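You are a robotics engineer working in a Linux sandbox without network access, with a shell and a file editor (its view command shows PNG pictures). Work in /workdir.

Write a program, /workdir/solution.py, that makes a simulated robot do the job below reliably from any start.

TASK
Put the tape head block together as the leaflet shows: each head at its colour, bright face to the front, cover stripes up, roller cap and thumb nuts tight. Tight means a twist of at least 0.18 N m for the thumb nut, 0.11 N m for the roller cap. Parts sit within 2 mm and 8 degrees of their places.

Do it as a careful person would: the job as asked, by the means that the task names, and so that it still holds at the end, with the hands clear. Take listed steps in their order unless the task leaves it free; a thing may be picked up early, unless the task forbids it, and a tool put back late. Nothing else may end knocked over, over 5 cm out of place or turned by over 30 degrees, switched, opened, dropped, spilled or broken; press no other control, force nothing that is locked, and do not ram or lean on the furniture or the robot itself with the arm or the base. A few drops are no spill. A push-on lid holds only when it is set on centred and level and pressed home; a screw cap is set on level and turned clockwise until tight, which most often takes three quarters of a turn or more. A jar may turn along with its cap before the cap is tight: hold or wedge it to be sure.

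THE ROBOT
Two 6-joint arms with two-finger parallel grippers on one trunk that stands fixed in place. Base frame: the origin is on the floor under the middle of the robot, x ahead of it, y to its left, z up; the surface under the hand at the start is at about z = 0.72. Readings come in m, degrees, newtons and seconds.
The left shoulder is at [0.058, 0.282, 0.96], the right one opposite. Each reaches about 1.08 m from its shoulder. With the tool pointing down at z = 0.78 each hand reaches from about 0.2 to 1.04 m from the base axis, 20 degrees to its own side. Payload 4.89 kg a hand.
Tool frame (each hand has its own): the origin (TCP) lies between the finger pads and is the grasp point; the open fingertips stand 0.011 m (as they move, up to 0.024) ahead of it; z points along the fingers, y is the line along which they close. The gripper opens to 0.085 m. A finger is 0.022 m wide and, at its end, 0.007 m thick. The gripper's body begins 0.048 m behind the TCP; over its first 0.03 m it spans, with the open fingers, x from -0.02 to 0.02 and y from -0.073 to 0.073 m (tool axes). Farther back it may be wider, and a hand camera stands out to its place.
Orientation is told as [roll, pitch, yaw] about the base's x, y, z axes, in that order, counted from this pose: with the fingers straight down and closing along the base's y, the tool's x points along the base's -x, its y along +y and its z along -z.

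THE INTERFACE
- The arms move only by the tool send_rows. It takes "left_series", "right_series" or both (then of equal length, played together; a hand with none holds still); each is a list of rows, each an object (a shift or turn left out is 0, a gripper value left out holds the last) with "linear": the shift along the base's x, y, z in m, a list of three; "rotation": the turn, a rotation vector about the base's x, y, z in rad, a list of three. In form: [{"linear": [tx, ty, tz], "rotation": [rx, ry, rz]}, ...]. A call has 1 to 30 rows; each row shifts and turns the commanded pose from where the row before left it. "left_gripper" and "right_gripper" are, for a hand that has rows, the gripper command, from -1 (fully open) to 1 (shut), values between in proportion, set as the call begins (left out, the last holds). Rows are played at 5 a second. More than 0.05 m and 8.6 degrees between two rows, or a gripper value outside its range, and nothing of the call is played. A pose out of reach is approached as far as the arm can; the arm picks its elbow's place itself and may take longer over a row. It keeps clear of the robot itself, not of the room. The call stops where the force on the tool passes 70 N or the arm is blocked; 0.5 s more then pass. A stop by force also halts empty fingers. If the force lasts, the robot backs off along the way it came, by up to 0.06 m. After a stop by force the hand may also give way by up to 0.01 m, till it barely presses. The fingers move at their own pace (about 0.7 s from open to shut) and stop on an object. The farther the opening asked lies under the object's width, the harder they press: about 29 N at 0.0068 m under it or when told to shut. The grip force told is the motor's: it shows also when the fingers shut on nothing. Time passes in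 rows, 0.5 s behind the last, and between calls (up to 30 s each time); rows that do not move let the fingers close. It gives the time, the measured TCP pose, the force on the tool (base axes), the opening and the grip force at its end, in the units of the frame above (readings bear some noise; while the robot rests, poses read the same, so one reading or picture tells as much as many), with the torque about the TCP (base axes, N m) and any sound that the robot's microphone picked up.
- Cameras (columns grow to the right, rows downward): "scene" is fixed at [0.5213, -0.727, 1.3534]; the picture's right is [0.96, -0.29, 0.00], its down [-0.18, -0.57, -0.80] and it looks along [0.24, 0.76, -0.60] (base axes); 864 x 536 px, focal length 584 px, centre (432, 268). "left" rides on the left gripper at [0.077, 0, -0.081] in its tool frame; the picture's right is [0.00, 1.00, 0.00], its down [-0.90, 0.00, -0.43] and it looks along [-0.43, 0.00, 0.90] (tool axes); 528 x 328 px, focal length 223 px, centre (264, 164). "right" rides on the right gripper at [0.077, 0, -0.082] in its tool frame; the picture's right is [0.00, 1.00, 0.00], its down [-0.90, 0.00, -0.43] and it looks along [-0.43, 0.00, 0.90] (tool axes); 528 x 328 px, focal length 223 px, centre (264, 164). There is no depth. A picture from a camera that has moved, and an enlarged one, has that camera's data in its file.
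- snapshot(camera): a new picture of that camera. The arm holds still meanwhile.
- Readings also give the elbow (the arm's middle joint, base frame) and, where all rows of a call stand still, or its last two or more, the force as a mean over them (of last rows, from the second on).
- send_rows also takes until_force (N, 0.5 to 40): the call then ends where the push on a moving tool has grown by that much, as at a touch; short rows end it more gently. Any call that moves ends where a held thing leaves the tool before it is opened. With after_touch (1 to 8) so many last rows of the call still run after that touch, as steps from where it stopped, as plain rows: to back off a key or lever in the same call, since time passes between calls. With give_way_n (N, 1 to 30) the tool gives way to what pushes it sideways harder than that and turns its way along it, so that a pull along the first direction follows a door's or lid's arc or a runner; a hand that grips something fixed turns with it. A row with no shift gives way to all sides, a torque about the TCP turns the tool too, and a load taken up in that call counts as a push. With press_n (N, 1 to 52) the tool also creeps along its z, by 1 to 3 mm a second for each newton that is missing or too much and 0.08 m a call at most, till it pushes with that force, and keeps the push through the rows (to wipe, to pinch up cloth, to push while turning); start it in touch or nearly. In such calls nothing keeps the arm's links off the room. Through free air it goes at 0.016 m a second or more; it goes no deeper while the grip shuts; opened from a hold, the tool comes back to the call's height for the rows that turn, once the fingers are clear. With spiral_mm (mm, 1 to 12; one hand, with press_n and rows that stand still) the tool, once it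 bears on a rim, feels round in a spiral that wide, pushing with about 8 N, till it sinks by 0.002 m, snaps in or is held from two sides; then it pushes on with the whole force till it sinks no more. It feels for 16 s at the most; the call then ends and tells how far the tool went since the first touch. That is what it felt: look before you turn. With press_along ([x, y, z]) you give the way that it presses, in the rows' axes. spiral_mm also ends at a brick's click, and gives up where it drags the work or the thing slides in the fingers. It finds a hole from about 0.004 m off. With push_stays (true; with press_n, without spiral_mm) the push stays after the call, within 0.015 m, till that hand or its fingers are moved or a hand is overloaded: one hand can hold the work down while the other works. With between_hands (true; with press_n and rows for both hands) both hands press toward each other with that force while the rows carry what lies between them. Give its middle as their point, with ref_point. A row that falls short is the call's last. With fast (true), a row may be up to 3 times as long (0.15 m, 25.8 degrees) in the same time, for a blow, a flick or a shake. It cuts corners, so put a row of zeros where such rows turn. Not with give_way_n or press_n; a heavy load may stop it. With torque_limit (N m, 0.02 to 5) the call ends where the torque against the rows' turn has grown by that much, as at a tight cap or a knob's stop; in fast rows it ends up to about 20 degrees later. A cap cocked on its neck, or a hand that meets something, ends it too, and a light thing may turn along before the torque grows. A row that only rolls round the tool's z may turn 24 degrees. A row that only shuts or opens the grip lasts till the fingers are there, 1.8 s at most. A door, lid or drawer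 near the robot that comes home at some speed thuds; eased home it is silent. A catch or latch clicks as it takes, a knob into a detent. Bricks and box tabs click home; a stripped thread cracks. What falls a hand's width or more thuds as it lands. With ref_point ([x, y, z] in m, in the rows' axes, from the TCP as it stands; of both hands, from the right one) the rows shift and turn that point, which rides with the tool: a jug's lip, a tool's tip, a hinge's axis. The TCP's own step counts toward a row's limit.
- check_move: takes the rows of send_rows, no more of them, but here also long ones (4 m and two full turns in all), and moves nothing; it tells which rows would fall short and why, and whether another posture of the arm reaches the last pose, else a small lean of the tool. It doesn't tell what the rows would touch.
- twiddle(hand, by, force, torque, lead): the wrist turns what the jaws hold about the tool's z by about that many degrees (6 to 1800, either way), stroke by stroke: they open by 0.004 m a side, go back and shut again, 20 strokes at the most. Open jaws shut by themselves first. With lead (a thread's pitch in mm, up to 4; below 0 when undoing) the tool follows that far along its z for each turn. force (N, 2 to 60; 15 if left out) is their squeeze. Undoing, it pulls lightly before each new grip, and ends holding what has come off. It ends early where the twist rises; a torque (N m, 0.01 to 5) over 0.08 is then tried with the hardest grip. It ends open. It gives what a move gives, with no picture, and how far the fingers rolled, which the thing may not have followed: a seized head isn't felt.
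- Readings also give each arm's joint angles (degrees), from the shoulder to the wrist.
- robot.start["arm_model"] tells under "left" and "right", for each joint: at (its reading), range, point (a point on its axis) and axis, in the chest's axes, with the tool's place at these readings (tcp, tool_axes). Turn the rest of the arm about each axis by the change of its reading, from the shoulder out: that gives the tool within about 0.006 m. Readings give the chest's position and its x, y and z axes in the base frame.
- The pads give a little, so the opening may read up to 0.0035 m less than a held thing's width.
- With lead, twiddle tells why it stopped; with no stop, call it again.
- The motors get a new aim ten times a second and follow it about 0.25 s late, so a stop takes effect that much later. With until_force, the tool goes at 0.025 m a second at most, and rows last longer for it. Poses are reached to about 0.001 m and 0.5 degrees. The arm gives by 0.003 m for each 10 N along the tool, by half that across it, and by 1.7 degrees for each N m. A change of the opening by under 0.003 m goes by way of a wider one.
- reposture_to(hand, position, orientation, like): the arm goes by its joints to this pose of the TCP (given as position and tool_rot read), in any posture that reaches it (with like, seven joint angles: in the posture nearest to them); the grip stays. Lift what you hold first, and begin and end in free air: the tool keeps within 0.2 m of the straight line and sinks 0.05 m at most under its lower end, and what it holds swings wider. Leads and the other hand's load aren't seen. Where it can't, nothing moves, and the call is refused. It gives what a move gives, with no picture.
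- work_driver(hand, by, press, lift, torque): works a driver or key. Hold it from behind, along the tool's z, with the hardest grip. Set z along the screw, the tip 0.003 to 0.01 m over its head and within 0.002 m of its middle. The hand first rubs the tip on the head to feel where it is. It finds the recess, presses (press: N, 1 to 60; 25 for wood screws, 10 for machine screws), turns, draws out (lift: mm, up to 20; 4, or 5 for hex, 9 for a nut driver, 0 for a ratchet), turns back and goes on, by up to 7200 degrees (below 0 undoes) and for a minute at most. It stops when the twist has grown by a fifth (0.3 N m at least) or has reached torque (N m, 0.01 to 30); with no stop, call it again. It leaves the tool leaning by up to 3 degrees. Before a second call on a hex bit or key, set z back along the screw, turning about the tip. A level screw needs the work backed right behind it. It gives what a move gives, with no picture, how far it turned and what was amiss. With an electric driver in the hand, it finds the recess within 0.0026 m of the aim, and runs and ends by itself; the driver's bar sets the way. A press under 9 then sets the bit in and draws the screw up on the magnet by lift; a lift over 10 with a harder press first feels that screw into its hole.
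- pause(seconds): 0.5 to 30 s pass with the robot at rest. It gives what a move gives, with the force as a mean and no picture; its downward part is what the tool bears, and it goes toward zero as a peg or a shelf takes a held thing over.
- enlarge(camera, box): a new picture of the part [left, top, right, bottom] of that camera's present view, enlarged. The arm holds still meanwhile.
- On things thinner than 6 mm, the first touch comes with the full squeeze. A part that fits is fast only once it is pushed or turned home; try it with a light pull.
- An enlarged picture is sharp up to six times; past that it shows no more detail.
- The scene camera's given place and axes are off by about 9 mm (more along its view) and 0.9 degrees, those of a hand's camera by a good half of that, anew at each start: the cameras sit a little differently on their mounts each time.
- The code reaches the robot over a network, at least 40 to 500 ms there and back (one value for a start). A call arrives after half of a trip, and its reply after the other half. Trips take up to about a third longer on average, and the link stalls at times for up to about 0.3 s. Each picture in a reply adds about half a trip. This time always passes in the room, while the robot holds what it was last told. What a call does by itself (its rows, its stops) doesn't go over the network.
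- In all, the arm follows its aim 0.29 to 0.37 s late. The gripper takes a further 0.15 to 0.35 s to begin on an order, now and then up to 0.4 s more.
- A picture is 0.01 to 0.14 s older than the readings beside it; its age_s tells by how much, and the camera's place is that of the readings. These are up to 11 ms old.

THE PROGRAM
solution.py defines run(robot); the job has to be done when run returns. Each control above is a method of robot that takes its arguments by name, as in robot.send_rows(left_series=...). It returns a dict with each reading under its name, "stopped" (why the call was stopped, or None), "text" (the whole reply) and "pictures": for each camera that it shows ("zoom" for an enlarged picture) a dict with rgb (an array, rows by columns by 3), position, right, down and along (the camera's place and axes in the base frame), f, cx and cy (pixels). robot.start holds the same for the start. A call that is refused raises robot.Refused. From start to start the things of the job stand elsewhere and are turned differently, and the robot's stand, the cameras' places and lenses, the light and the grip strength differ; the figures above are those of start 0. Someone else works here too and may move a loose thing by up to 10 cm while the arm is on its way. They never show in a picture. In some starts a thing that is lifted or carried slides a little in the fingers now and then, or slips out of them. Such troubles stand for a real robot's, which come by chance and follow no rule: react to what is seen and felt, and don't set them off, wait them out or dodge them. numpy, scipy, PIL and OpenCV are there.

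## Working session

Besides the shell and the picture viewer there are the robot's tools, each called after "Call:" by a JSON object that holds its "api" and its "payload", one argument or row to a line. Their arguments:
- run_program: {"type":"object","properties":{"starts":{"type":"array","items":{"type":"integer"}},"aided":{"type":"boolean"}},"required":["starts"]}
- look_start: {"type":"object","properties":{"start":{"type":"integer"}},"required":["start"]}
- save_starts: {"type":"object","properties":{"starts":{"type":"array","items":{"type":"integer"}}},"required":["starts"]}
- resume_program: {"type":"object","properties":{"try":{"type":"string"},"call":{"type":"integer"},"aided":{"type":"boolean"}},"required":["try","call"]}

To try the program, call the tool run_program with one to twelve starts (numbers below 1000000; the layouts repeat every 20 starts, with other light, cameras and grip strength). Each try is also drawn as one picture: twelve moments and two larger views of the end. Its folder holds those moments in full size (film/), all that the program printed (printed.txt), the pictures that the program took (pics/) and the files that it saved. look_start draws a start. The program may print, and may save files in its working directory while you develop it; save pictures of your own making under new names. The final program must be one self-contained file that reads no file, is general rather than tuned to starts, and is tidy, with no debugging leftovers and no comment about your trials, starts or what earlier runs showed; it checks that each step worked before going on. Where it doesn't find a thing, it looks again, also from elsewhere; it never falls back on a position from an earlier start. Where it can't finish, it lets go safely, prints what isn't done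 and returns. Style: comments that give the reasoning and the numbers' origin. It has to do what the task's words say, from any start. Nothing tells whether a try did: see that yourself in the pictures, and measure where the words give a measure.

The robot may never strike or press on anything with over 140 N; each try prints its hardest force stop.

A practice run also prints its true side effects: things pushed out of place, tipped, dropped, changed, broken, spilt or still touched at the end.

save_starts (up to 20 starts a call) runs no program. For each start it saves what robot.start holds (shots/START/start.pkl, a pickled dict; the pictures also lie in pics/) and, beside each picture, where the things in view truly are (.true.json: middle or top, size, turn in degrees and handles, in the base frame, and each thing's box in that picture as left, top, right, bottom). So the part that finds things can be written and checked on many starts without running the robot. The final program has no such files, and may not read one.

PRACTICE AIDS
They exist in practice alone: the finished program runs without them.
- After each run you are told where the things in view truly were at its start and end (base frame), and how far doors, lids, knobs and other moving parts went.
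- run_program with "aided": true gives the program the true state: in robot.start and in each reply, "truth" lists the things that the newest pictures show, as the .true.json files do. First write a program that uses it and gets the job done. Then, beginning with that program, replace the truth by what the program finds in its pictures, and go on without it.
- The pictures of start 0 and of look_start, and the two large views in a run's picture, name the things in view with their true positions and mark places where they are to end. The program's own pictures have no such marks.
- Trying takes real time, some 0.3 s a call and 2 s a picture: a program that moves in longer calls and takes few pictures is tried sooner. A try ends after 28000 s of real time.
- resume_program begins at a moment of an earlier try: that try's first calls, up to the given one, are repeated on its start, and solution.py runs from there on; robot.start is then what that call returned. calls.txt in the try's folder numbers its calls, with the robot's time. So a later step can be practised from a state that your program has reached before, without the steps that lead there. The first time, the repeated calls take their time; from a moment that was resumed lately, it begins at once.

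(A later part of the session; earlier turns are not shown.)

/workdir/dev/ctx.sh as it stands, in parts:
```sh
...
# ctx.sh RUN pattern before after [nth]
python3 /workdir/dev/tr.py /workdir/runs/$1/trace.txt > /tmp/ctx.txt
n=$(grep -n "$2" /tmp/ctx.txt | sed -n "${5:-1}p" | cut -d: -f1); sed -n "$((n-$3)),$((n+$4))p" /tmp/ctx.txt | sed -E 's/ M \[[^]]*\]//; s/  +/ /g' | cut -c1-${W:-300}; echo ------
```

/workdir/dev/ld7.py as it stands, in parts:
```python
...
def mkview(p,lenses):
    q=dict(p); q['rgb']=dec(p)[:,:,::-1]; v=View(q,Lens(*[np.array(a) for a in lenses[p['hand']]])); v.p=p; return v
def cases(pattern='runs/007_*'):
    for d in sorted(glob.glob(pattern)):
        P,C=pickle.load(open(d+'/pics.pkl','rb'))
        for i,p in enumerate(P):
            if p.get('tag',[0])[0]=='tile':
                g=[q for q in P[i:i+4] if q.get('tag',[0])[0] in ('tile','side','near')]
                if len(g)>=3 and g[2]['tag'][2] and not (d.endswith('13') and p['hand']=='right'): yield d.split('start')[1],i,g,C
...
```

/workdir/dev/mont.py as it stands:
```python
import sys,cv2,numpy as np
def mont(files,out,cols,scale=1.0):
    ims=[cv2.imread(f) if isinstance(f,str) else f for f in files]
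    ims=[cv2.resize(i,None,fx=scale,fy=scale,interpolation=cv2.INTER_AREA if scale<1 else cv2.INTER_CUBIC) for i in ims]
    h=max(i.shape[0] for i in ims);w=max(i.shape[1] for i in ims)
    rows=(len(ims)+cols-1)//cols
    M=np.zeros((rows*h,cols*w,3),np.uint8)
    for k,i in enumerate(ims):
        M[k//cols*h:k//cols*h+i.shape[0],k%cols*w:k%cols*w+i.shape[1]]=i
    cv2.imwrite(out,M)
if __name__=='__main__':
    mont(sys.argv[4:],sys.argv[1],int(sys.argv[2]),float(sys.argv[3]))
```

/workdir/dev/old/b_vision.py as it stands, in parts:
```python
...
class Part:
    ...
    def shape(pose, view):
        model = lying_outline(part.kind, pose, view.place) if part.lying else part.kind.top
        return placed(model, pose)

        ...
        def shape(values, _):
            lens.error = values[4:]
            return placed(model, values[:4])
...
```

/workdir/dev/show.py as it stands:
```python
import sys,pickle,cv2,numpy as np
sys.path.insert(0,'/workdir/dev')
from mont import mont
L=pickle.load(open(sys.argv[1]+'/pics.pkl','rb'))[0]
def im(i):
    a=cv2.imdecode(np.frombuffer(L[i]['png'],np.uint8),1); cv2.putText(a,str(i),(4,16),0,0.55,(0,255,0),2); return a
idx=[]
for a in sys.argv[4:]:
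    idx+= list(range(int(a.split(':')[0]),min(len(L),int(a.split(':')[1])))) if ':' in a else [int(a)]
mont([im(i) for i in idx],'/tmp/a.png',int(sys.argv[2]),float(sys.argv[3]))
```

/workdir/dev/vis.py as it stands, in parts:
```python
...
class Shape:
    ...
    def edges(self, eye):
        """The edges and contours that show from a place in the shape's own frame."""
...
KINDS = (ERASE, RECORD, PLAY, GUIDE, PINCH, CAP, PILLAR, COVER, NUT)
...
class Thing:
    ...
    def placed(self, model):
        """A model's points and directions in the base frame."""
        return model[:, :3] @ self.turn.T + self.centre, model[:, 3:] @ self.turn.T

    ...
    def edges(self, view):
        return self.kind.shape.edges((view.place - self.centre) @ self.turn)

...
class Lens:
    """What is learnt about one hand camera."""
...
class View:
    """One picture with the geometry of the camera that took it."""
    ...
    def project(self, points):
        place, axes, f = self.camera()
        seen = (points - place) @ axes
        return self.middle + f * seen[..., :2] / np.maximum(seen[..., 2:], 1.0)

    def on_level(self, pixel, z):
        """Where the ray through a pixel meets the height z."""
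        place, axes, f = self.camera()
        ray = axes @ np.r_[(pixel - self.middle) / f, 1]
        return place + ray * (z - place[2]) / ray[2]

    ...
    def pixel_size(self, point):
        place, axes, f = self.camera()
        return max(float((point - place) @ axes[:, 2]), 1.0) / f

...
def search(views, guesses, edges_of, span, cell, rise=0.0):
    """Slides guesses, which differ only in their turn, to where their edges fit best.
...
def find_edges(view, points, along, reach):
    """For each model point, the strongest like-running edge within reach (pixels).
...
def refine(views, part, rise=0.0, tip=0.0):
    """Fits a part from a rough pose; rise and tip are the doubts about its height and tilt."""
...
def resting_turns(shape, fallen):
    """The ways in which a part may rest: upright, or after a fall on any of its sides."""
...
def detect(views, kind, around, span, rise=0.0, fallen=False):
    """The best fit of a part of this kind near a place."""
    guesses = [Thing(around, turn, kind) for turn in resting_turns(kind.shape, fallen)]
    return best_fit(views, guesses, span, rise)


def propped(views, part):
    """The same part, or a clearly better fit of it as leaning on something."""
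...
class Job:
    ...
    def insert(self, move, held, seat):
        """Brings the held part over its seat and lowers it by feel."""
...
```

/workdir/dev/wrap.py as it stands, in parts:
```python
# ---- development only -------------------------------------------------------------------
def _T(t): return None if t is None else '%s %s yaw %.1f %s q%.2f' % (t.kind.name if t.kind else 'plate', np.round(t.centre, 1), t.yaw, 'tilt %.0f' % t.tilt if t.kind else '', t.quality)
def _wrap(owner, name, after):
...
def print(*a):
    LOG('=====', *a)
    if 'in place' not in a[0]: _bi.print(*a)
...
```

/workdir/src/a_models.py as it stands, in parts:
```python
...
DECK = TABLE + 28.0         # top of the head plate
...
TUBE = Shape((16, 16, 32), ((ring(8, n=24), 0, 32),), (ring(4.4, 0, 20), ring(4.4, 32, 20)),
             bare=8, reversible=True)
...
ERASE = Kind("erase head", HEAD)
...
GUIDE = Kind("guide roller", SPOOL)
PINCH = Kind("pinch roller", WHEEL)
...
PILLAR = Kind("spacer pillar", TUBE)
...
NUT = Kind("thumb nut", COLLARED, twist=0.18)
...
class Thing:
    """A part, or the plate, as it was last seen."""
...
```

```bash
cd /workdir && cat > dev/ids.py <<'E'
"""lists identify events of runs: run, pics, kind, around, result"""
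import re,glob,sys
def events(pat):
    out=[]
    for f in sorted(glob.glob('/workdir/runs/%s/trace.txt'%pat)):
        pics=[]; plate=None
        for l in open(f):
            m=re.match(r'#\d+ PIC (\d+)',l)
            if m: pics.append(int(m[1]))
            m=re.match(r'  > (calibrate|measure_plate) plate \[(.*?)\] yaw (\S+)',l)
            if m: plate=([float(x) for x in m[2].split()],float(m[3]))
            m=re.match(r'  > identify (.*?) at \[(.*?)\] -> (.*)',l)
            if m: out.append((f.split('/')[-2],pics[-2:],m[1],[float(x) for x in m[2].split()],m[3],plate))
    return out
if __name__=='__main__':
    for e in events(sys.argv[1]):
        if e[4]!='None' and (len(sys.argv)<3 or sys.argv[2] in e[2]): print(*e[:2],e[4])
E
python3 dev/ids.py '008_*' pillar; python3 dev/ids.py '008_*' nut | awk '{print}' | head -40
```

```text
008_start1 [18, 19] spacer pillar [ 789.8 -301.6  736.3] yaw 0.1 tilt 0 q1.00
008_start1 [34, 35] spacer pillar [ 579.7 -119.4  736.5] yaw 0.1 tilt 0 q1.00
008_start1 [114, 115] spacer pillar [735.   91.1 764.1] yaw 0.0 tilt 0 q0.94
008_start1 [120, 121] spacer pillar [730.1 -84.9 763.8] yaw 0.1 tilt 0 q0.92
008_start16 [32, 33] spacer pillar [ 625.4 -425.7  728. ] yaw 87.4 tilt 90 q0.96
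008_start16 [107, 108] spacer pillar [ 790.  -229.7  747.9] yaw 87.2 tilt 90 q0.58
008_start16 [191, 192] spacer pillar [ 790.1 -229.7  746.8] yaw 87.2 tilt 90 q0.59
008_start16 [205, 206] spacer pillar [ 790.4 -229.9  746.7] yaw 87.2 tilt 90 q0.60
008_start16 [219, 220] spacer pillar [ 789.8 -229.9  746.2] yaw 87.2 tilt 90 q0.62
008_start16 [237, 238] spacer pillar [ 790.3 -229.7  747.2] yaw 87.2 tilt 90 q0.62
008_start16 [251, 252] spacer pillar [ 790.1 -229.7  746.4] yaw 87.1 tilt 90 q0.63
008_start16 [285, 286] spacer pillar [617.7 -57.3 736.4] yaw 0.1 tilt 0 q1.00
008_start16 [291, 292] spacer pillar [739.5  75.6 764.4] yaw 0.0 tilt 0 q0.92
008_start16 [295, 296] spacer pillar [550.6  30.2 727.8] yaw 117.5 tilt 90 q0.88
008_start16 [299, 300] spacer pillar [551.3  28.5 726.9] yaw 57.5 tilt 90 q0.88
008_start16 [303, 304] spacer pillar [550.2  28.1 735.8] yaw 0.1 tilt 0 q1.00
008_start16 [309, 310] spacer pillar [784.5 -94.  764.3] yaw 0.1 tilt 0 q0.83
008_start17 [22, 23] spacer pillar [ 670.9 -407.7  727.1] yaw 3.0 tilt 90 q0.73
008_start17 [36, 37] spacer pillar [ 534.9 -300.4  735.4] yaw 0.0 tilt 0 q0.99
008_start17 [145, 146] spacer pillar [724.9 -39.  763.3] yaw 0.1 tilt 0 q0.92
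008_start17 [149, 150] spacer pillar [550.2   1.3 727.1] yaw 123.3 tilt 90 q0.86
008_start17 [153, 154] spacer pillar [550.2   0.7 735.6] yaw 0.0 tilt 0 q0.99
008_start17 [159, 160] spacer pillar [767.8 131.8 764. ] yaw 0.0 tilt 0 q0.75
008_start3 [18, 19] spacer pillar [ 897.2 -356.5  736. ] yaw 0.0 tilt 0 q1.00
008_start3 [32, 33] spacer pillar [ 719.  -366.9  727.8] yaw 90.0 tilt 90 q0.61
008_start3 [177, 178] spacer pillar [874.9 -71.3 736.7] yaw 0.0 tilt 0 q0.99
008_start3 [183, 184] spacer pillar [664.4 104.1 763.6] yaw 0.0 tilt 0 q0.91
008_start3 [189, 190] spacer pillar [835.5 147.8 763.9] yaw -2.4 tilt 0 q0.84
008_start1 [36, 37] thumb nut [ 609.  -363.6  737.2] yaw 0.1 tilt 0 q0.91
008_start1 [38, 39] thumb nut [ 592.9 -309.5  737.1] yaw 0.1 tilt 0 q0.91
008_start1 [132, 133] thumb nut [734.9  91.  791.4] yaw -0.0 tilt 0 q0.86
008_start1 [138, 139] thumb nut [730.1 -85.  791.8] yaw -0.0 tilt 0 q0.91
008_start16 [20, 21] thumb nut [ 678.4 -279.7  737.2] yaw 0.1 tilt 0 q0.89
008_start16 [24, 25] thumb nut [ 674.9 -349.6  737.5] yaw 0.1 tilt 0 q0.89
008_start16 [321, 322] thumb nut [739.5  75.8 792. ] yaw 0.0 tilt 0 q0.89
008_start16 [327, 328] thumb nut [783.6 -94.9 791.7] yaw 0.0 tilt 0 q0.90
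008_start17 [38, 39] thumb nut [ 620.2 -225.8  737. ] yaw 0.1 tilt 0 q0.89
008_start17 [40, 41] thumb nut [ 625.9 -295.5  737. ] yaw 0.1 tilt 0 q0.86
008_start17 [181, 182] thumb nut [724.5 -38.9 790.8] yaw -0.1 tilt 0 q0.83
008_start17 [196, 197] thumb nut [924.1 140.8 738.2] yaw -108.9 tilt 113 q0.60
008_start17 [218, 219] thumb nut [802.4 367.1 720.7] yaw -87.1 tilt 97 q0.66
008_start17 [222, 223] thumb nut [938.8 -27.3 779. ] yaw -91.4 tilt 121 q0.68
008_start17 [244, 245] thumb nut [1013.   -82.2  776.6] yaw -114.6 tilt 122 q0.63
008_start17 [250, 251] thumb nut [549.1   0.8 725.9] yaw 0.1 tilt 0 q0.89
008_start17 [256, 257] thumb nut [550.3  -0.8 726.4] yaw 0.0 tilt 0 q0.87
008_start17 [262, 263] thumb nut [549.1   0.2 726.9] yaw 0.1 tilt 0 q0.87
008_start17 [292, 293] thumb nut [509.9  28.4 725.9] yaw 0.0 tilt 180 q0.71
008_start17 [296, 297] thumb nut [507.8  28.4 731.9] yaw 119.6 tilt 90 q0.65
008_start17 [300, 301] thumb nut [507.9  28.4 726.1] yaw 0.0 tilt 0 q0.88
008_start17 [306, 307] thumb nut [548.9  -2.7 726.4] yaw 0.0 tilt 0 q0.89
008_start17 [312, 313] thumb nut [548.9   1.1 726.2] yaw 0.0 tilt 0 q0.89
008_start17 [318, 319] thumb nut [550.5   1.3 726.6] yaw 0.1 tilt 0 q0.90
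008_start3 [20, 21] thumb nut [ 741.1 -220.5  736.2] yaw 0.0 tilt 0 q0.88
008_start3 [22, 23] thumb nut [ 730.3 -290.6  736.8] yaw 0.0 tilt 0 q0.81
008_start3 [201, 202] thumb nut [664.4 103.3 791.8] yaw 0.1 tilt 0 q0.86
008_start3 [205, 206] thumb nut [549.8 -29.4 727.2] yaw 0.1 tilt 0 q0.85
008_start3 [211, 212] thumb nut [834.4 147.4 791.5] yaw -0.0 tilt 0 q0.90
```

```bash
cd /workdir && cat > dev/ld8.py <<'E'
import sys,pickle,cv2,numpy as np,functools
sys.path.insert(0,'/workdir/dev')
from vis import *
from mont import mont
from ids import events
np.set_printoptions(suppress=True, precision=2, linewidth=200)
@functools.lru_cache(4)
def load(run): return pickle.load(open('/workdir/runs/%s/pics.pkl'%run,'rb'))
def view(run,i):
    L,ex=load(run); p=dict(L[i]); bgr=cv2.imdecode(np.frombuffer(p['png'],np.uint8),1); p['rgb']=bgr[:,:,::-1]
    v=View(p,Lens(*ex[p['hand']])); v.bgr=bgr; return v
def draw(v,*things,txt=''):
    a=v.bgr.copy()
    for t in things:
        if t is None: continue
        for x,y in v.project(t.placed(t.edges(v))[0]): cv2.circle(a,(int(round(x)),int(round(y))),1,(0,255,0),-1)
    cv2.putText(a,txt,(4,20),0,0.7,(0,255,0),2); return a
def T(t): return None if t is None else '%s %s yaw %.1f %s q%.2f' % (t.kind.name if t.kind else 'plate', np.round(t.centre, 1), t.yaw, 'tilt %.0f' % t.tilt if t.kind else '', t.quality)
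KIND={k.name:k for k in KINDS}
E
cat src/*.py > dev/vis.py; cat > /tmp/s.py <<'E'
import sys; sys.path.insert(0,'/workdir/dev')
from ld8 import *
S=[('008_start16',32),('008_start16',33),('008_start16',107),('008_start16',108),('008_start17',22),('008_start17',23),('008_start3',32),('008_start3',33),('008_start17',196),('008_start17',197),('008_start17',218),('008_start17',219),('008_start17',222),('008_start17',223),('008_start17',292),('008_start17',293),('008_start17',296),('008_start17',297),('008_start17',300),('008_start17',301)]
mont([draw(view(r,i),txt='%s %d'%(r[4:],i)) for r,i in S],'/tmp/a.png',4,0.62)
E
python3 /tmp/s.py
```

```text
(no output)
```

View /tmp/a.png

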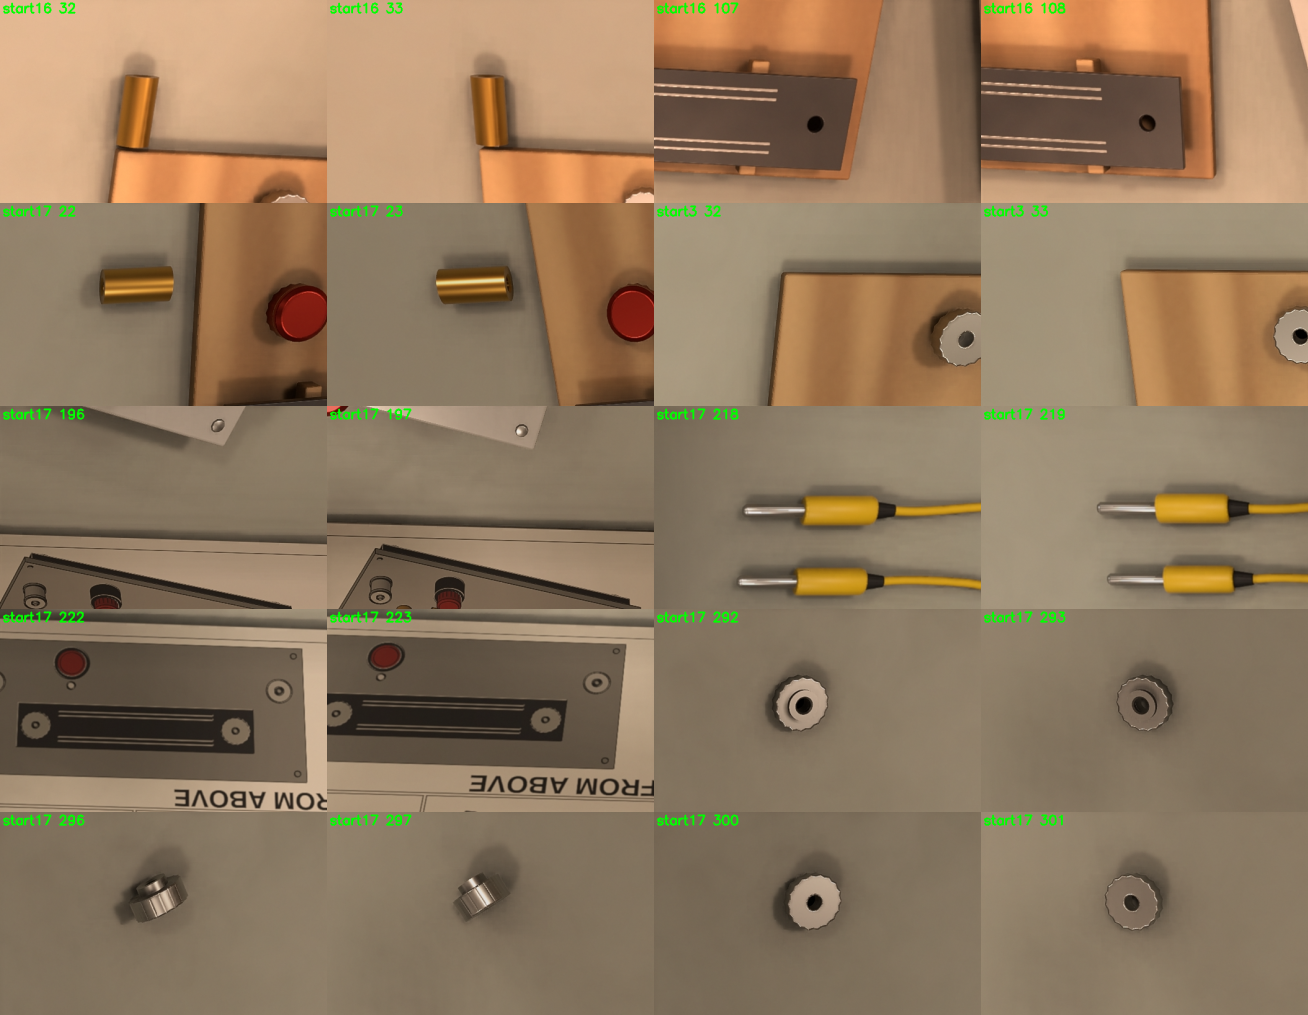

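```bash
cd /workdir && grep -E "^  > (identify|scan)|R 1r \[0 0 0\] \{'right_gripper': -1|L 1r \[0 0 0\] \{'left_gripper': -1" /tmp/t16.txt | head -56 | cut -c1-250 | sed 's/spacer pillar/P/g; s/thumb nut/N/g; s/F \[.*//' ; cat dev/ld7.py dev/t_insp.py
```

```text
#18  R 1r [0 0 0] {'right_gripper': -1.0} -> [ 749.5 -287.8 1030.7] [-0.2, -0.2, 0.0] 
  > scan roller cap 725,-391 q0.79 | roller cap 725,-391 q0.77 | N 679,-280 q0.72 | head cover 784,-329 q0.68 | N 675,-350 q0.61
  > identify roller cap at [ 725. -390.  746.] -> roller cap [ 726.  -392.3  738.1] yaw -0.4 tilt 0 q0.93
  > identify N at [ 678. -280.  746.] -> N [ 678.4 -279.7  737.2] yaw 0.1 tilt 0 q0.89
  > identify head cover at [ 789. -331.  746.] -> head cover [ 790.2 -325.1  745.2] yaw 177.2 tilt 0 q0.86
  > identify N at [ 675. -348.  746.] -> N [ 674.9 -349.6  737.5] yaw 0.1 tilt 0 q0.89
#46  R 1r [0 0 0] {'right_gripper': -1.0} -> [ 517.  -288.4 1030.9] [-0.2, -0.2, 0.0] 
  > scan P 630,-429 q0.68
  > identify P at [ 617. -419.  746.] -> P [ 625.4 -425.7  728. ] yaw 87.4 tilt 90 q0.96
#58  R 1r [0 0 0] {'right_gripper': -1.0} -> [ 928.4 -298.  1030.1] [-0.2, -9.0, 0.1] 
  > scan P 1005,-377 q0.61 | P 915,-199 q0.59 | P 1005,-377 q0.57 | P 1005,-377 q0.56
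  > identify P at [1005. -376.  746.] -> None
  > identify P at [ 917. -196.  746.] -> None
  > identify P at [1005. -376.  746.] -> None
  > identify P at [1005. -376.  746.] -> None
#82  R 1r [0 0 0] {'right_gripper': -1.0} -> [ 750.  -585.9 1029.8] [0.0, -0.1, 0.0] 
  > scan P 720,-633 q0.68 | P 721,-670 q0.65
  > identify P at [ 722. -636.  746.] -> None
  > identify P at [ 721. -669.  746.] -> None
#96  L 1r [0 0 0] {'left_gripper': -1.0} -> [ 747.9  159.7 1031. ] [0.0, 0.0, 0.0] 
  > scan P 803,230 q0.69 | P 816,188 q0.58 | P 852,342 q0.57
  > identify P at [786. 221. 746.] -> None
  > identify P at [808. 187. 746.] -> None
  > identify P at [854. 344. 746.] -> None
#120  R 1r [0 0 0] {'right_gripper': -1.0} -> [ 513.4 -589.1 1030.8] [0.0, -0.1, 0.0] 
  > scan
#125  L 1r [0 0 0] {'left_gripper': -1.0} -> [ 511.9  159.  1028.5] [0.0, -0.1, 0.0] 
  > scan
#134  R 1r [0 0 0] {'right_gripper': -1.0} -> [ 928.1 -575.5 1031.7] [-0.1, -8.9, 0.1] 
  > scan
#139  L 1r [0 0 0] {'left_gripper': -1.0} -> [ 910.   185.  1028.7] [0.2, -11.8, 0.0] 
  > scan P 1012,115 q0.59 | P 1012,115 q0.57 | P 1042,27 q0.56 | P 1043,27 q0.56 | P 1123,53 q0.56 | P 1002,78 q0.56
  > identify P at [1027.  109.  746.] -> None
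  > identify P at [1027.  109.  746.] -> None
  > identify P at [1035.   33.  746.] -> None
  > identify P at [1035.   33.  746.] -> None
  > identify P at [1129.   50.  746.] -> None
  > identify P at [992.  83. 746.] -> None
#172  R 1r [0 0 0] {'right_gripper': -1.0} -> [ 798.7 -213.6 1027.1] [0.0, 0.0, -0.1] 
  > scan P 777,-236 q0.70 | P 733,-161 q0.65 | P 802,-238 q0.63 | P 920,-183 q0.57
  > identify P at [ 782. -239.  746.] -> P [ 790.  -229.7  747.9] yaw 87.2 tilt 90 q0.58
#201  L 1r [0 0 0] {'left_gripper': -1.0} -> [ 747.3  340.7 1030.9] [0.1, 0.0, -0.1] 
  > scan pinch roller 706,208 q0.96 | guide roller 691,290 q0.91 | playback head 773,216 q0.84 | pinch roller 706,208 q0.81 | guide roller 707,360 q0.81 | playback head 777,285 q0.80 | playback head 782,355 q0.77 | guide roller 707,360 q0.60 | playba
  > identify pinch roller at [705. 211. 746.] -> pinch roller [705.3 208.5 738.8] yaw 0.2 tilt 0 q0.89
  > identify guide roller at [690. 290. 746.] -> guide roller [690.6 289.7 741.2] yaw 0.0 tilt 0 q0.91
  > identify playback head at [772. 216. 746.] -> erase head [773.  215.1 743.2] yaw -93.6 tilt 0 q0.89
  > identify guide roller at [707. 360. 746.] -> guide roller [707.1 359.6 740.8] yaw -0.0 tilt 0 q0.91
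  > identify playback head at [777. 285. 746.] -> playback head [777.3 284.9 744. ] yaw -93.6 tilt 0 q0.88
  > identify playback head at [781. 355. 746.] -> record head [781.9 354.8 743.5] yaw -93.6 tilt 0 q0.85
  > identify erase head at [751.  36. 761.] -> erase head [751.3  34.8 761.8] yaw -75.6 tilt 0 q0.83
  > identify record head at [763.  -9. 761.] -> record head [762.9  -9.  761.9] yaw -75.3 tilt 0 q0.83
  > identify playback head at [774. -54. 761.] -> playback head [773.4 -53.6 761.8] yaw -75.6 tilt 0 q0.79
  > identify guide roller at [692. 105. 762.] -> guide roller [691.7 105.  761.9] yaw -0.2 tilt 0 q0.79
  > identify guide roller at [ 756. -143.  762.] -> guide roller [ 755.3 -143.   762.1] yaw 0.1 tilt 0 q0.83
  > identify pinch roller at [718. -81. 760.] -> pinch roller [718.3 -80.9 760.2] yaw 0.2 tilt 0 q0.84
  > identify roller cap at [718. -81. 777.] -> roller cap [717.  -80.8 776.7] yaw -0.4 tilt 0 q0.93
import sys,time,json,pickle,glob; sys.path.insert(0,'/workdir/dev')
from vis import *
from mont import mont
np.set_printoptions(suppress=True,precision=2,linewidth=170)
def dec(p): return cv2.imdecode(np.frombuffer(p['png'],np.uint8),1)
def mkview(p,lenses):
    q=dict(p); q['rgb']=dec(p)[:,:,::-1]; v=View(q,Lens(*[np.array(a) for a in lenses[p['hand']]])); v.p=p; return v
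def cases(pattern='runs/007_*'):
    for d in sorted(glob.glob(pattern)):
        P,C=pickle.load(open(d+'/pics.pkl','rb'))
        for i,p in enumerate(P):
            if p.get('tag',[0])[0]=='tile':
                g=[q for q in P[i:i+4] if q.get('tag',[0])[0] in ('tile','side','near')]
                if len(g)>=3 and g[2]['tag'][2] and not (d.endswith('13') and p['hand']=='right'): yield d.split('start')[1],i,g,C
def draw(v,pts,z=2,im=None,col=(0,255,0),r=1):
    if im is None: im=cv2.resize(dec(v.p),None,fx=z,fy=z,interpolation=cv2.INTER_CUBIC)
    for u in v.project(pts): cv2.circle(im,tuple(np.rint((u+.5)*z-.5).astype(int).tolist()),r,col,-1)
    return im
def crop(im,u,h):
    u=np.rint(u).astype(int); im=cv2.copyMakeBorder(im,h,h,h,h,0); u=np.clip(u,0,np.array(im.shape[1::-1])-2*h); return im[u[1]:u[1]+2*h,u[0]:u[0]+2*h].copy()
import sys; sys.path.insert(0,'/workdir/dev')
from ld7 import *
K={k.name:k for k in (ERASE,RECORD,PLAY,GUIDE,PINCH,CAP,PILLAR,COVER,NUT)}
A=[];rows={}
for s,i,g,C in cases(sys.argv[1]):
    t=g[2]['tag'][2]
    if t['name']=='head cover': continue
    k=K[t['name']]; V=[mkview(p,C) for p in g[1:3]]; c=1000*np.array(t['centre'])
    t0=time.time()
    F={kk:detect(V,kk,np.r_[c[:2]+[4,-4],750],16,28,True) for kk in (k if k.shape is HEAD else ERASE,GUIDE,PINCH,CAP,PILLAR,NUT)}
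    p0=F.pop(k); t1=time.time(); p=propped(V,p0); t2=time.time()
    r=max(F.values(),key=lambda q:evidence(V,q))
    tt=min(t['tilt'],180-t['tilt']) if k.shape.reversible else t['tilt']
    pt=min(p.tilt,180-p.tilt) if k.shape.reversible else p.tilt
    bad=np.linalg.norm(p.centre-c)>2.5 or abs(pt-tt)>7
    tilted=min(abs(t['tilt']-a) for a in (0,90,180))>4
    rows.setdefault(k.name[-5:],[]).append((p.quality,r.quality))
    if bad or tilted or p is not p0 or evidence(V,r)>0.75*evidence(V,p0):
        print('BAD' if bad else '   ',f"{s}/{i} {k.name} t{t['tilt']:.0f}>{p.tilt:.0f} d{np.round(p.centre-c,1)} q{p0.quality:.2f}>{p.quality:.2f} e{evidence(V,p0):.1f}>{evidence(V,p):.1f} rival {r.kind.name} q{r.quality:.2f} e{evidence(V,r):.1f} d{apart(r.centre,c):.0f} {t1-t0:.1f}s {t2-t1:.1f}s")
    if bad:
        v=V[0]; z=1.5
        im=crop(draw(v,p.placed(p.edges(v))[0],z,r=1),(v.project(c)+.5)*z,115); cv2.putText(im,f"{s}/{i} q{p.quality:.2f}",(2,12),0,0.45,(0,0,255),1); A.append(im)
for n,r in rows.items(): r=np.array(r); print(n,'q',np.percentile(r[:,0],[0,20,50]),'rival',np.percentile(r[:,1],[50,100]))
if A: mont(A,sys.argv[2],6,1.0)
```

```bash
cd /workdir && grep -A9 -E "^#(46|125) " /tmp/t16.txt | grep PIC | cut -c1-70 | tr '\n' ';'; python3 dev/show.py runs/008_start16 6 0.4 8:17 17 17 17 26:32 74:80
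```

```text
#47 PIC 26 right [95.0, 45.0, 238.0, 134.0];#48 PIC 27 right [192.0, 45.0, 334.0, 134.0];#49 PIC 28 right [288.0, 45.0, 430.0, 133.0];#50 PIC 29 right [106.0, 102.0, 249.0, 191.0];#51 PIC 30 right [192.0, 102.0, 335.0, 190.0];#52 PIC 31 right [278.0, 102.0, 421.0, 190.0];#54 PIC 32 right [280.0, 59.0, 376.0, 118.0];#126 PIC 72 left [97.0, 49.0, 240.0, 137.0];#127 PIC 73 left [193.0, 49.0, 336.0, 137.0];#128 PIC 74 left [289.0, 49.0, 432.0, 137.0];#129 PIC 75 left [107.0, 105.0, 250.0, 194.0];#130 PIC 76 left [193.0, 105.0, 336.0, 194.0];#131 PIC 77 left [279.0, 105.0, 422.0, 194.0];
```

View /tmp/a.png

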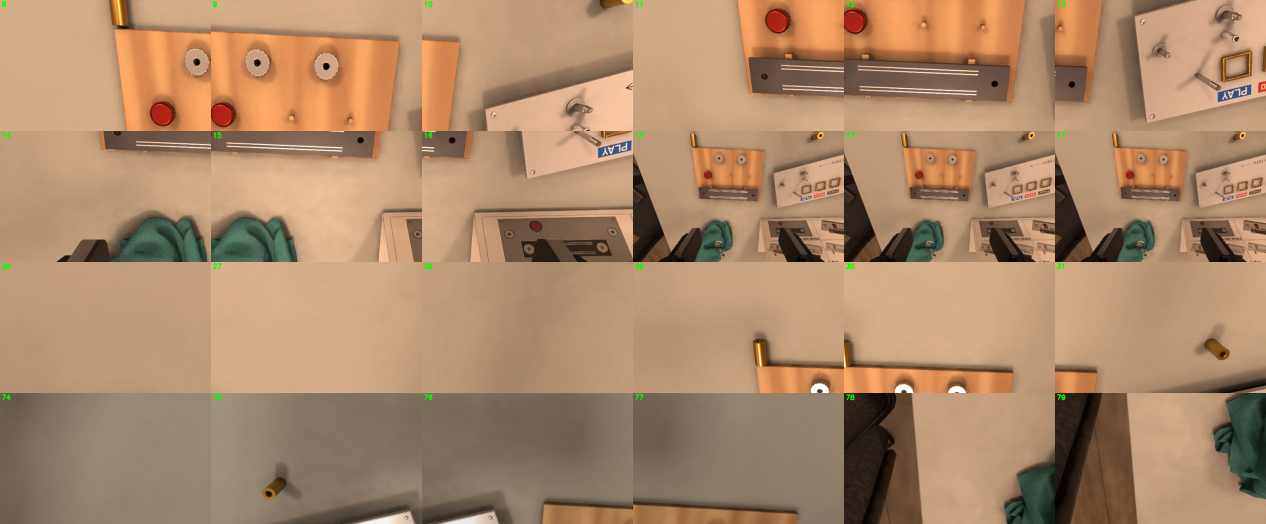

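```bash
cd /workdir && export OMP_NUM_THREADS=1 OPENBLAS_NUM_THREADS=1; cat > /tmp/s.py <<'E'
import sys; sys.path.insert(0,'/workdir/dev')
from ld8 import *
for i,pt in ((31,(580,-140)),(75,(580,10))):
    v=view('008_start16',i); around=np.r_[pt,DECK]
    G=[Thing(around,t,PILLAR) for t in resting_turns(TUBE,False)]
    R=search([v],G,Thing.edges,86,max(0.8,2*v.pixel_size(around)))
    for r in R[:6]+[r for r in R if r.tilt<5]: print(T(r),'->',T(refine([v],r,15)))
    t=Thing(np.array([617.7,-57.3,736.]),np.eye(3),PILLAR); print('true',T(refine([v],t,15)), v.on_level(v.project(t.centre),DECK))
E
python3 /tmp/s.py; cat dev/t_tile2.py dev/t_tile.py; ls runs | tr '\n' ' '
```

```text
spacer pillar [613.2 -63.2 748. ] yaw 145.0 tilt 90 q0.54 -> spacer pillar [619.6 -54.4 729.9] yaw 143.1 tilt 90 q0.52
spacer pillar [615.1 -60.4 748. ] yaw 0.0 tilt 0 q0.53 -> spacer pillar [620.9 -52.7 734. ] yaw 0.5 tilt 0 q0.53
spacer pillar [613.2 -63.2 748. ] yaw 135.9 tilt 90 q0.47 -> spacer pillar [619.6 -54.4 730. ] yaw 142.7 tilt 90 q0.55
spacer pillar [612.2 -63.2 748. ] yaw 154.1 tilt 90 q0.43 -> spacer pillar [620.1 -53.7 729. ] yaw 143.3 tilt 90 q0.51
spacer pillar [ 658.6 -216.8  748. ] yaw 90.6 tilt 90 q0.37 -> spacer pillar [ 660.1 -215.7  745.2] yaw 87.5 tilt 90 q0.29
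spacer pillar [ 659.6 -217.7  748. ] yaw 81.6 tilt 90 q0.33 -> spacer pillar [ 663.2 -214.8  739.4] yaw 84.8 tilt 90 q0.29
spacer pillar [615.1 -60.4 748. ] yaw 0.0 tilt 0 q0.53 -> spacer pillar [620.9 -52.7 734. ] yaw 0.5 tilt 0 q0.53
true spacer pillar [619.8 -54.1 731.4] yaw -0.0 tilt 0 q0.95 [612.11 -64.68 748.  ]
spacer pillar [614.2 -52.7 748. ] yaw 0.0 tilt 0 q0.63 -> spacer pillar [619.7 -59.2 737.9] yaw -23.8 tilt 0 q0.53
spacer pillar [613.3 -51.8 748. ] yaw 36.2 tilt 90 q0.43 -> spacer pillar [624.6 -64.8 722.4] yaw 40.4 tilt 90 q0.52
spacer pillar [613.3 -51.8 748. ] yaw 45.3 tilt 90 q0.43 -> spacer pillar [621.2 -60.8 729.8] yaw 41.7 tilt 90 q0.44
spacer pillar [615.2 -40.4 748. ] yaw 126.9 tilt 90 q0.33 -> spacer pillar [593.7 -14.1 792.5] yaw 129.1 tilt 90 q0.47
spacer pillar [613.3 -51.8 748. ] yaw 27.2 tilt 90 q0.31 -> spacer pillar [624.  -64.3 723.4] yaw 39.6 tilt 90 q0.53
spacer pillar [616.1 -41.3 748. ] yaw 117.8 tilt 90 q0.30 -> spacer pillar [593.7 -14.1 792.4] yaw 129.1 tilt 90 q0.47
spacer pillar [614.2 -52.7 748. ] yaw 0.0 tilt 0 q0.63 -> spacer pillar [619.7 -59.2 737.9] yaw -23.8 tilt 0 q0.53
true spacer pillar [621.1 -60.7 730.8] yaw -2.2 tilt 0 q0.99 [611.75 -50.34 748.  ]
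import sys; sys.path.insert(0,'/workdir/dev')
from ld7 import *
K={k.name:k for k in (ERASE,RECORD,PLAY,GUIDE,PINCH,CAP,PILLAR,COVER,NUT)}
R={}
def mk2(p,lenses,k):
    q=dict(p); q['rgb']=cv2.resize(dec(p)[:,:,::-1],None,fx=k,fy=k,interpolation=cv2.INTER_LINEAR)
    for a in ('f','cx','cy'): q[a]=q[a]*k
    return View(q,Lens(*[np.array(a) for a in lenses[p['hand']]]))
for s,i,g,C in cases():
    g=g[1:]; t=g[0]['tag'][2]
    if not t or t['name']=='head cover': continue
    k=K[t['name']]; v=mk2(g[0],C,float(sys.argv[1])/5.5); c=1000*np.array(t['centre'])
    for u in g[0]['truth']:
        if u['name'] in K and u['centre']!=t['centre']:
            v.ignore(Thing(1000*np.array(u['centre']),turned(z=u['yaw']+90*(u['name']=='head cover')),K[u['name']]))
    out=''
    for j in range(3):
        p=detect([v],k,v.on_level(v.size/2,745),85,15,True); ok=np.linalg.norm(v.project(p.centre)-v.project(c))*v.pixel_size(c)<10
        out+=f"{100*p.quality:.0f}"+('*' if ok else ','); v.ignore(p)
        if ok: break
    R.setdefault(k.name,[]).append(out)
for n,r in R.items(): print(n,*r)
import sys; sys.path.insert(0,'/workdir/dev')
from ld7 import *
K={k.name:k for k in (ERASE,RECORD,PLAY,GUIDE,PINCH,CAP,PILLAR,COVER,NUT)}
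R={}
for s,i,g,C in cases():
    t=g[0]['tag'][2]
    if not t or t['name']=='head cover': continue
    k=K[t['name']]; v=mkview(g[0],C); c=1000*np.array(t['centre'])
    for u in g[0]['truth']:
        if u['name'] in K and u['centre']!=t['centre']:
            v.ignore(Thing(1000*np.array(u['centre']),turned(z=u['yaw']+90*(u['name']=='head cover')),K[u['name']]))
    out=''
    for j in range(3):
        p=detect([v],k,v.on_level(v.size/2,745),85,15,True); ok=np.linalg.norm(v.project(p.centre)-v.project(c))*v.pixel_size(c)<10
        out+=f"{100*p.quality:.0f}"+('*' if ok else ','); v.ignore(p)
        if ok: break
    R.setdefault(k.name,[]).append(out)
for n,r in R.items(): print(n,*r)
002_start19 003_start19 004_start19 004_start7 005_start11 005_start16 005_start17 005_start18 005_start21 005_start32 005_start5 005_start7 006_start11 006_start15 006_start6 006_start7 007_start1 007_start10 007_start12 007_start13 007_start14 007_start2 007_start3 007_start4 007_start8 007_start9 008_start1 008_start16 008_start17 008_start3 
```

```bash
cd /workdir && export OMP_NUM_THREADS=1 OPENBLAS_NUM_THREADS=1; cat > dev/mkfits.py <<'E'
import sys,time; sys.path.insert(0,'/workdir/dev')
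import ld7
from ld8 import *
def pack(t): return (t.centre,t.turn,t.kind.name,t.quality)
out=[]
if sys.argv[1]=='true':
    for s,i,g,C in ld7.cases():
        t=g[2]['tag'][2]
        if t['name']=='head cover': continue
        k=KIND[t['name']]; V=[ld7.mkview(p,C) for p in g[1:3]]; c=1000*np.array(t['centre'])
        p=detect(V,k,np.r_[c[:2]+[4,-4],750],16,28,True)
        if p.quality<0.72: p=propped(V,p)
        tt=min(t['tilt'],180-t['tilt']) if k.shape.reversible else t['tilt']
        P=pickle.load(open('runs/007_start%s/pics.pkl'%s,'rb'))[0]
        idx=[j for j in range(i,i+4) if j<len(P) and P[j].get('tag',[0])[0]=='side'][:2]
        out.append(('007_start'+s,idx,pack(p),np.linalg.norm(p.centre-c),tt))
else:
    seen=[]
    for run,idx,name,around,res,plate in events('008_*'):
        if res!='None' and float(res[-4:])>0.685 or '507.8' in res or 'head' in res: continue
        if any(r==run and np.hypot(a[0]-around[0],a[1]-around[1])<12 for r,a in seen): continue
        seen.append((run,around)); V=[view(run,i) for i in idx]
        for k in (PILLAR,NUT,GUIDE,PINCH,ERASE):
            p=detect(V,k,np.array(around),24,24,True); out.append((run,idx,pack(p),99,0))
            if k in (PILLAR,NUT,PINCH):
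                q=propped(V,p)
                if q is not p: out.append((run,idx,pack(q),99,0))
pickle.dump(out,open('/tmp/fits_%s.pkl'%sys.argv[1],'wb')); print(len(out))
E
(time python3 dev/mkfits.py true) 2>&1 | tail -4 & (time python3 dev/mkfits.py false) 2>&1 | tail -4; wait
```

```text
real	1m41.033s
user	1m38.962s
sys	0m0.647s

real	8m28.388s
user	8m11.748s
sys	0m3.487s
```

```bash
cd /workdir && export OMP_NUM_THREADS=1 OPENBLAS_NUM_THREADS=1; cp /tmp/fits_*.pkl dev/; cat > dev/t_closed.py <<'E'
import sys,time; sys.path.insert(0,'/workdir/dev')
from ld8 import *
def feats(V,p):
    A=[];F=[];S=[]
    for v in V:
        pts,al=p.placed(p.edges(v)); px=v.pixel_size(p.centre)
        e,n,f=find_edges(v,pts,al,max(0.4/px,0.9)); u=v.project(pts)-v.project(p.centre)
        n=n*np.sign((n*u).sum(1))[:,None]; A.append(n); F.append(f)
    A=np.vstack(A);F=np.concatenate(F)
    D=np.array([[np.cos(a),np.sin(a)] for a in np.radians(np.arange(0,360,15))])
    W=(A@D.T>0.7); s=(W*F[:,None]).sum(0)/np.maximum(W.sum(0),1)
    # hull
    HA=[];HF=[]
    for v in V:
        pts,al=p.placed(p.edges(v)); px=v.pixel_size(p.centre); u=v.project(pts)
        hull=cv2.convexHull(u.astype(np.float32))
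        on=np.array([cv2.pointPolygonTest(hull,tuple(map(float,x)),True)*px<1.3 for x in u])
        e,n,f=find_edges(v,pts,al,max(0.8/px,0.9)); u=u-v.project(p.centre)
        n=n*np.sign((n*u).sum(1))[:,None]; HA.append(n[on]); HF.append(f[on])
    HA=np.vstack(HA);HF=np.concatenate(HF)
    W=(HA@D.T>0.7); h=(W*HF[:,None]).sum(0)/np.maximum(W.sum(0),1)
    return s.min(),s.mean(),h.min(),h.mean()
R={}
for w in ('true','false'):
    for run,idx,(c,t,k,q),err,tilt in pickle.load(open('dev/fits_%s.pkl'%w,'rb')):
        if q<0.5 and w=='false': continue
        p=Thing(c,t,KIND[k],q); V=[view(run,i) for i in idx]
        R.setdefault((k.split()[-1] if 'head' in k else k,w),[]).append((q,*feats(V,p),p.foot,p.tilt,err,run[4:],idx[0]))
for key in sorted(R):
    r=sorted(R[key],key=lambda x:x[0]*(1 if key[1]=='true' else -1)); print(key,len(r))
    for x in r[:6]: print('    q%.2f min%.2f mean%.2f hull min%.2f mean%.2f foot %.0f tilt %.0f err %.1f %s/%d'%x)
pickle.dump(R,open('/tmp/R.pkl','wb'))
E
python3 dev/t_closed.py
```

```text
('guide roller', 'true') 17
    q0.61 min0.53 mean0.61 hull min0.56 mean0.77 foot 718 tilt 90 err 1.0 start3/56
    q0.79 min0.55 mean0.78 hull min0.60 mean0.88 foot 719 tilt 90 err 0.9 start4/47
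    q0.79 min0.55 mean0.77 hull min0.60 mean0.88 foot 719 tilt 90 err 0.4 start8/50
    q0.80 min0.71 mean0.81 hull min0.93 mean0.96 foot 747 tilt 90 err 0.4 start2/55
    q0.80 min0.75 mean0.83 hull min0.80 mean0.91 foot 747 tilt 90 err 1.0 start10/56
    q0.81 min0.73 mean0.83 hull min0.86 mean0.92 foot 719 tilt 90 err 0.5 start9/48
('head', 'false') 9
    q0.90 min0.80 mean0.91 hull min0.90 mean0.97 foot 730 tilt 0 err 99.0 start16/64
    q0.57 min0.36 mean0.54 hull min0.13 mean0.42 foot 749 tilt 0 err 99.0 start16/277
    q0.57 min0.00 mean0.47 hull min0.00 mean0.52 foot 726 tilt 90 err 99.0 start3/120
    q0.56 min0.00 mean0.43 hull min0.00 mean0.53 foot 732 tilt 90 err 99.0 start16/237
    q0.56 min0.00 mean0.42 hull min0.00 mean0.49 foot 724 tilt 90 err 99.0 start3/160
    q0.53 min0.27 mean0.54 hull min0.37 mean0.67 foot 787 tilt 90 err 99.0 start1/26
('head', 'true') 30
    q0.67 min0.43 mean0.65 hull min0.54 mean0.81 foot 749 tilt 103 err 1.0 start3/38
    q0.72 min0.17 mean0.66 hull min0.53 mean0.81 foot 722 tilt 90 err 2.4 start13/29
    q0.72 min0.41 mean0.70 hull min0.78 mean0.89 foot 718 tilt 90 err 1.9 start3/29
    q0.76 min0.24 mean0.69 hull min0.91 mean0.95 foot 719 tilt 90 err 1.8 start14/38
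    q0.77 min0.57 mean0.77 hull min0.86 mean0.95 foot 754 tilt 90 err 0.9 start2/37
    q0.78 min0.66 mean0.78 hull min0.94 mean0.98 foot 721 tilt 90 err 1.2 start10/38
('pinch roller', 'false') 43
    q0.75 min0.00 mean0.55 hull min0.00 mean0.55 foot 755 tilt 76 err 99.0 start3/126
    q0.71 min0.00 mean0.45 hull min0.00 mean0.49 foot 757 tilt 85 err 99.0 start3/120
    q0.70 min0.00 mean0.55 hull min0.00 mean0.71 foot 743 tilt 81 err 99.0 start16/271
    q0.70 min0.04 mean0.65 hull min0.07 mean0.73 foot 742 tilt 81 err 99.0 start16/277
    q0.68 min0.00 mean0.42 hull min0.00 mean0.42 foot 719 tilt 84 err 99.0 start16/107
    q0.67 min0.06 mean0.45 hull min0.11 mean0.52 foot 732 tilt 60 err 99.0 start17/214
('pinch roller', 'true') 10
    q0.76 min0.52 mean0.76 hull min0.67 mean0.90 foot 721 tilt 0 err 0.7 start12/67
    q0.82 min0.74 mean0.93 hull min1.00 mean1.00 foot 720 tilt 90 err 0.9 start4/65
    q0.86 min0.78 mean0.87 hull min0.94 mean0.99 foot 754 tilt 0 err 1.0 start10/65
    q0.87 min0.79 mean0.90 hull min1.00 mean1.00 foot 749 tilt 90 err 1.0 start14/65
    q0.87 min0.78 mean0.87 hull min1.00 mean1.00 foot 748 tilt 0 err 0.9 start3/65
    q0.89 min0.76 mean0.90 hull min0.94 mean0.99 foot 748 tilt 0 err 0.7 start2/64
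('roller cap', 'true') 9
    q0.72 min0.56 mean0.72 hull min0.94 mean0.99 foot 719 tilt 180 err 1.6 start2/73
    q0.83 min0.57 mean0.82 hull min0.94 mean0.97 foot 720 tilt 0 err 0.6 start10/74
    q0.84 min0.75 mean0.84 hull min1.00 mean1.00 foot 747 tilt 0 err 0.9 start8/68
    q0.85 min0.70 mean0.84 hull min1.00 mean1.00 foot 719 tilt 0 err 0.8 start4/74
    q0.88 min0.76 mean0.86 hull min0.93 mean0.97 foot 748 tilt 17 err 0.8 start12/76
    q0.90 min0.80 mean0.90 hull min0.94 mean0.99 foot 748 tilt 0 err 0.3 start3/74
('spacer pillar', 'false') 25
    q0.75 min0.00 mean0.38 hull min0.74 mean0.88 foot 749 tilt 85 err 99.0 start16/277
    q0.72 min0.51 mean0.73 hull min0.78 mean0.91 foot 750 tilt 90 err 99.0 start16/271
    q0.63 min0.03 mean0.41 hull min0.33 mean0.83 foot 718 tilt 76 err 99.0 start17/218
    q0.63 min0.00 mean0.51 hull min0.00 mean0.52 foot 740 tilt 90 err 99.0 start3/120
    q0.62 min0.00 mean0.50 hull min0.00 mean0.51 foot 739 tilt 90 err 99.0 start16/237
    q0.60 min0.00 mean0.47 hull min0.00 mean0.52 foot 738 tilt 81 err 99.0 start3/118
('spacer pillar', 'true') 13
    q0.76 min0.56 mean0.76 hull min0.93 mean0.98 foot 720 tilt 90 err 0.5 start2/82
    q0.76 min0.38 mean0.76 hull min0.43 mean0.82 foot 754 tilt 90 err 0.8 start9/84
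    q0.85 min0.57 mean0.81 hull min0.97 mean0.99 foot 749 tilt 76 err 1.1 start4/83
    q0.88 min0.71 mean0.85 hull min0.93 mean0.98 foot 748 tilt 71 err 0.8 start1/75
    q0.91 min0.75 mean0.86 hull min0.92 mean0.96 foot 748 tilt 77 err 0.9 start14/83
    q0.92 min0.76 mean0.92 hull min0.80 mean0.93 foot 719 tilt 90 err 1.4 start12/85
('thumb nut', 'false') 27
    q0.82 min0.00 mean0.56 hull min0.00 mean0.59 foot 720 tilt 100 err 99.0 start3/120
    q0.81 min0.00 mean0.54 hull min0.00 mean0.58 foot 753 tilt 99 err 99.0 start3/162
    q0.77 min0.42 mean0.63 hull min0.58 mean0.78 foot 765 tilt 80 err 99.0 start16/271
    q0.76 min0.00 mean0.44 hull min0.00 mean0.49 foot 728 tilt 83 err 99.0 start17/24
    q0.74 min0.00 mean0.41 hull min0.50 mean0.78 foot 742 tilt 83 err 99.0 start16/64
    q0.74 min0.08 mean0.59 hull min0.67 mean0.83 foot 764 tilt 98 err 99.0 start16/277
('thumb nut', 'true') 15
    q0.52 min0.36 mean0.53 hull min0.67 mean0.81 foot 749 tilt 90 err 1.2 start8/86
    q0.67 min0.42 mean0.66 hull min0.82 mean0.93 foot 746 tilt 180 err 1.6 start9/111
    q0.68 min0.47 mean0.65 hull min0.67 mean0.81 foot 723 tilt 108 err 2.3 start12/102
    q0.71 min0.48 mean0.70 hull min0.62 mean0.87 foot 719 tilt 180 err 1.9 start12/111
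    q0.74 min0.55 mean0.73 hull min0.89 mean0.97 foot 718 tilt 180 err 1.7 start8/95
    q0.77 min0.54 mean0.75 hull min0.76 mean0.92 foot 747 tilt 160 err 1.6 start3/101
```

```bash
cd /workdir && export OMP_NUM_THREADS=1 OPENBLAS_NUM_THREADS=1; cat dev/sub.py; ls runs/008_start1 shots/1 shots/1/pics; head -c 700 shots/1/pics/000_scene.true.json; cat dev/t_plan.py
```

```text
def sub(f,pairs):
    s=open(f).read()
    for a,b in pairs:
        assert s.count(a)==1,(f,a,s.count(a))
        s=s.replace(a,b)
    open(f,'w').write(s)
runs/008_start1:
calls.txt
film
film.png
pics
pics.pkl
printed.txt
solution.py
trace.txt

shots/1:
pics
start.pkl

shots/1/pics:
000_left.json
000_left.png
000_left.true.json
000_right.json
000_right.png
000_right.true.json
000_scene.json
000_scene.png
000_scene.true.json
{"time_s": 0.0, "things": [{"name": "head plate", "centre": [0.715, 0.004, 0.758], "size": [0.3, 0.13, 0.076], "yaw": -92.0, "tilt": 0, "foot_top_z": [0.72, 0.796], "box": [322, 291, 394, 347]}, {"name": "erase head", "centre": [0.714, 0.21, 0.743], "size": [0.024, 0.022, 0.027], "yaw": -4.0, "tilt": 0, "foot_top_z": [0.73, 0.757], "box": [322, 343, 340, 365]}, {"name": "record head", "centre": [0.716, 0.349, 0.743], "size": [0.024, 0.022, 0.027], "yaw": -64.0, "tilt": 0, "foot_top_z": [0.73, 0.757], "box": [269, 403, 287, 424]}, {"name": "playback head", "centre": [0.722, 0.298, 0.743], "size": [0.024, 0.022, 0.027], "yaw": -95.0, "tilt": 0, "foot_top_z": [0.73, 0.757], "box": [285, 376, 30import sys; sys.path.insert(0,'/workdir/dev')
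from ld7 import *
K={k.name:k for k in KINDS}
class R: pass
for s in eval(sys.argv[1]):
    T={}
    for f in glob.glob(f'/workdir/shots/{s}/pics/*.true.json'):
        J=json.load(open(f)); J=J if isinstance(J,list) else J.get('things',J)
        for t in J: T[(t['name'],tuple(t['centre']))]=t
    r=R(); r.start=pickle.load(open(f'shots/{s}/start.pkl','rb')); job=Job(r)
    for t in T.values():
        c=1000*np.array(t['centre'])
        if t['name']=='head plate': job.plate=Thing(at_height(c,DECK),turned(z=t['yaw']))
        if t['name'] in K: job.loose.append(Thing(c,turned(z=t['yaw']+90*(t['name']=='head cover'))@turned(t.get('tilt',0)),K[t['name']]))
    x,y=np.arange(400,900,4.),np.arange(-500,500,4.); g=np.stack(np.broadcast_arrays(x[:,None],y,TABLE),2)
    bare=~on_plate(job.plate,g,10)&(g[...,0]>job.plate.centre[0]-275)
    for p in job.loose:
        for q in p.points[::10]: bare&=apart(g,q)>(10 if p.kind is PILLAR else 40)
    job.room=RegularGridInterpolator((x,y),4.*cv2.distanceTransform(bare.astype(np.uint8),cv2.DIST_L2,5).astype(float),bounds_error=False,fill_value=0)
    out=[]; t0=time.time()
    for seat in SEATS:
        c=[p for p in job.loose if p.kind is seat.kind]
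        if not c: out.append('?'); job.done.append(seat); continue
        part=min(c,key=lambda p:apart(p.centre,seat.filled(job.plate).centre)); o=''
        for i in range(6):
            m=job.planner(part).to_seat(part,seat); w=''
            if not m: m=job.planner(part).tip(part); w='TIP'
            if not m: m=job.detour(part,seat); w='ASIDE'
            o+=f"{w}{m.grip.hand.side[0].upper()}"+(f"({m.grip.pose[3]:.0f},{m.pose[3]:.0f},l{m.grip.pose[4]:.0f},w{m.grip.width},c{m.cost:.0f})" if w or m.cost>12 or m.grip.pose[4] else '')+(f"@{m.goal.centre[0]:.0f},{m.goal.centre[1]:.0f}" if w=='ASIDE' else '')
            job.loose.remove(part)
            if not w: break
            part=m.goal; job.loose.append(part)
        job.done.append(seat); out.append(seat.kind.name.split()[-1][:2]+':'+o)
    print(s,*out,f'{time.time()-t0:.0f}s')
```

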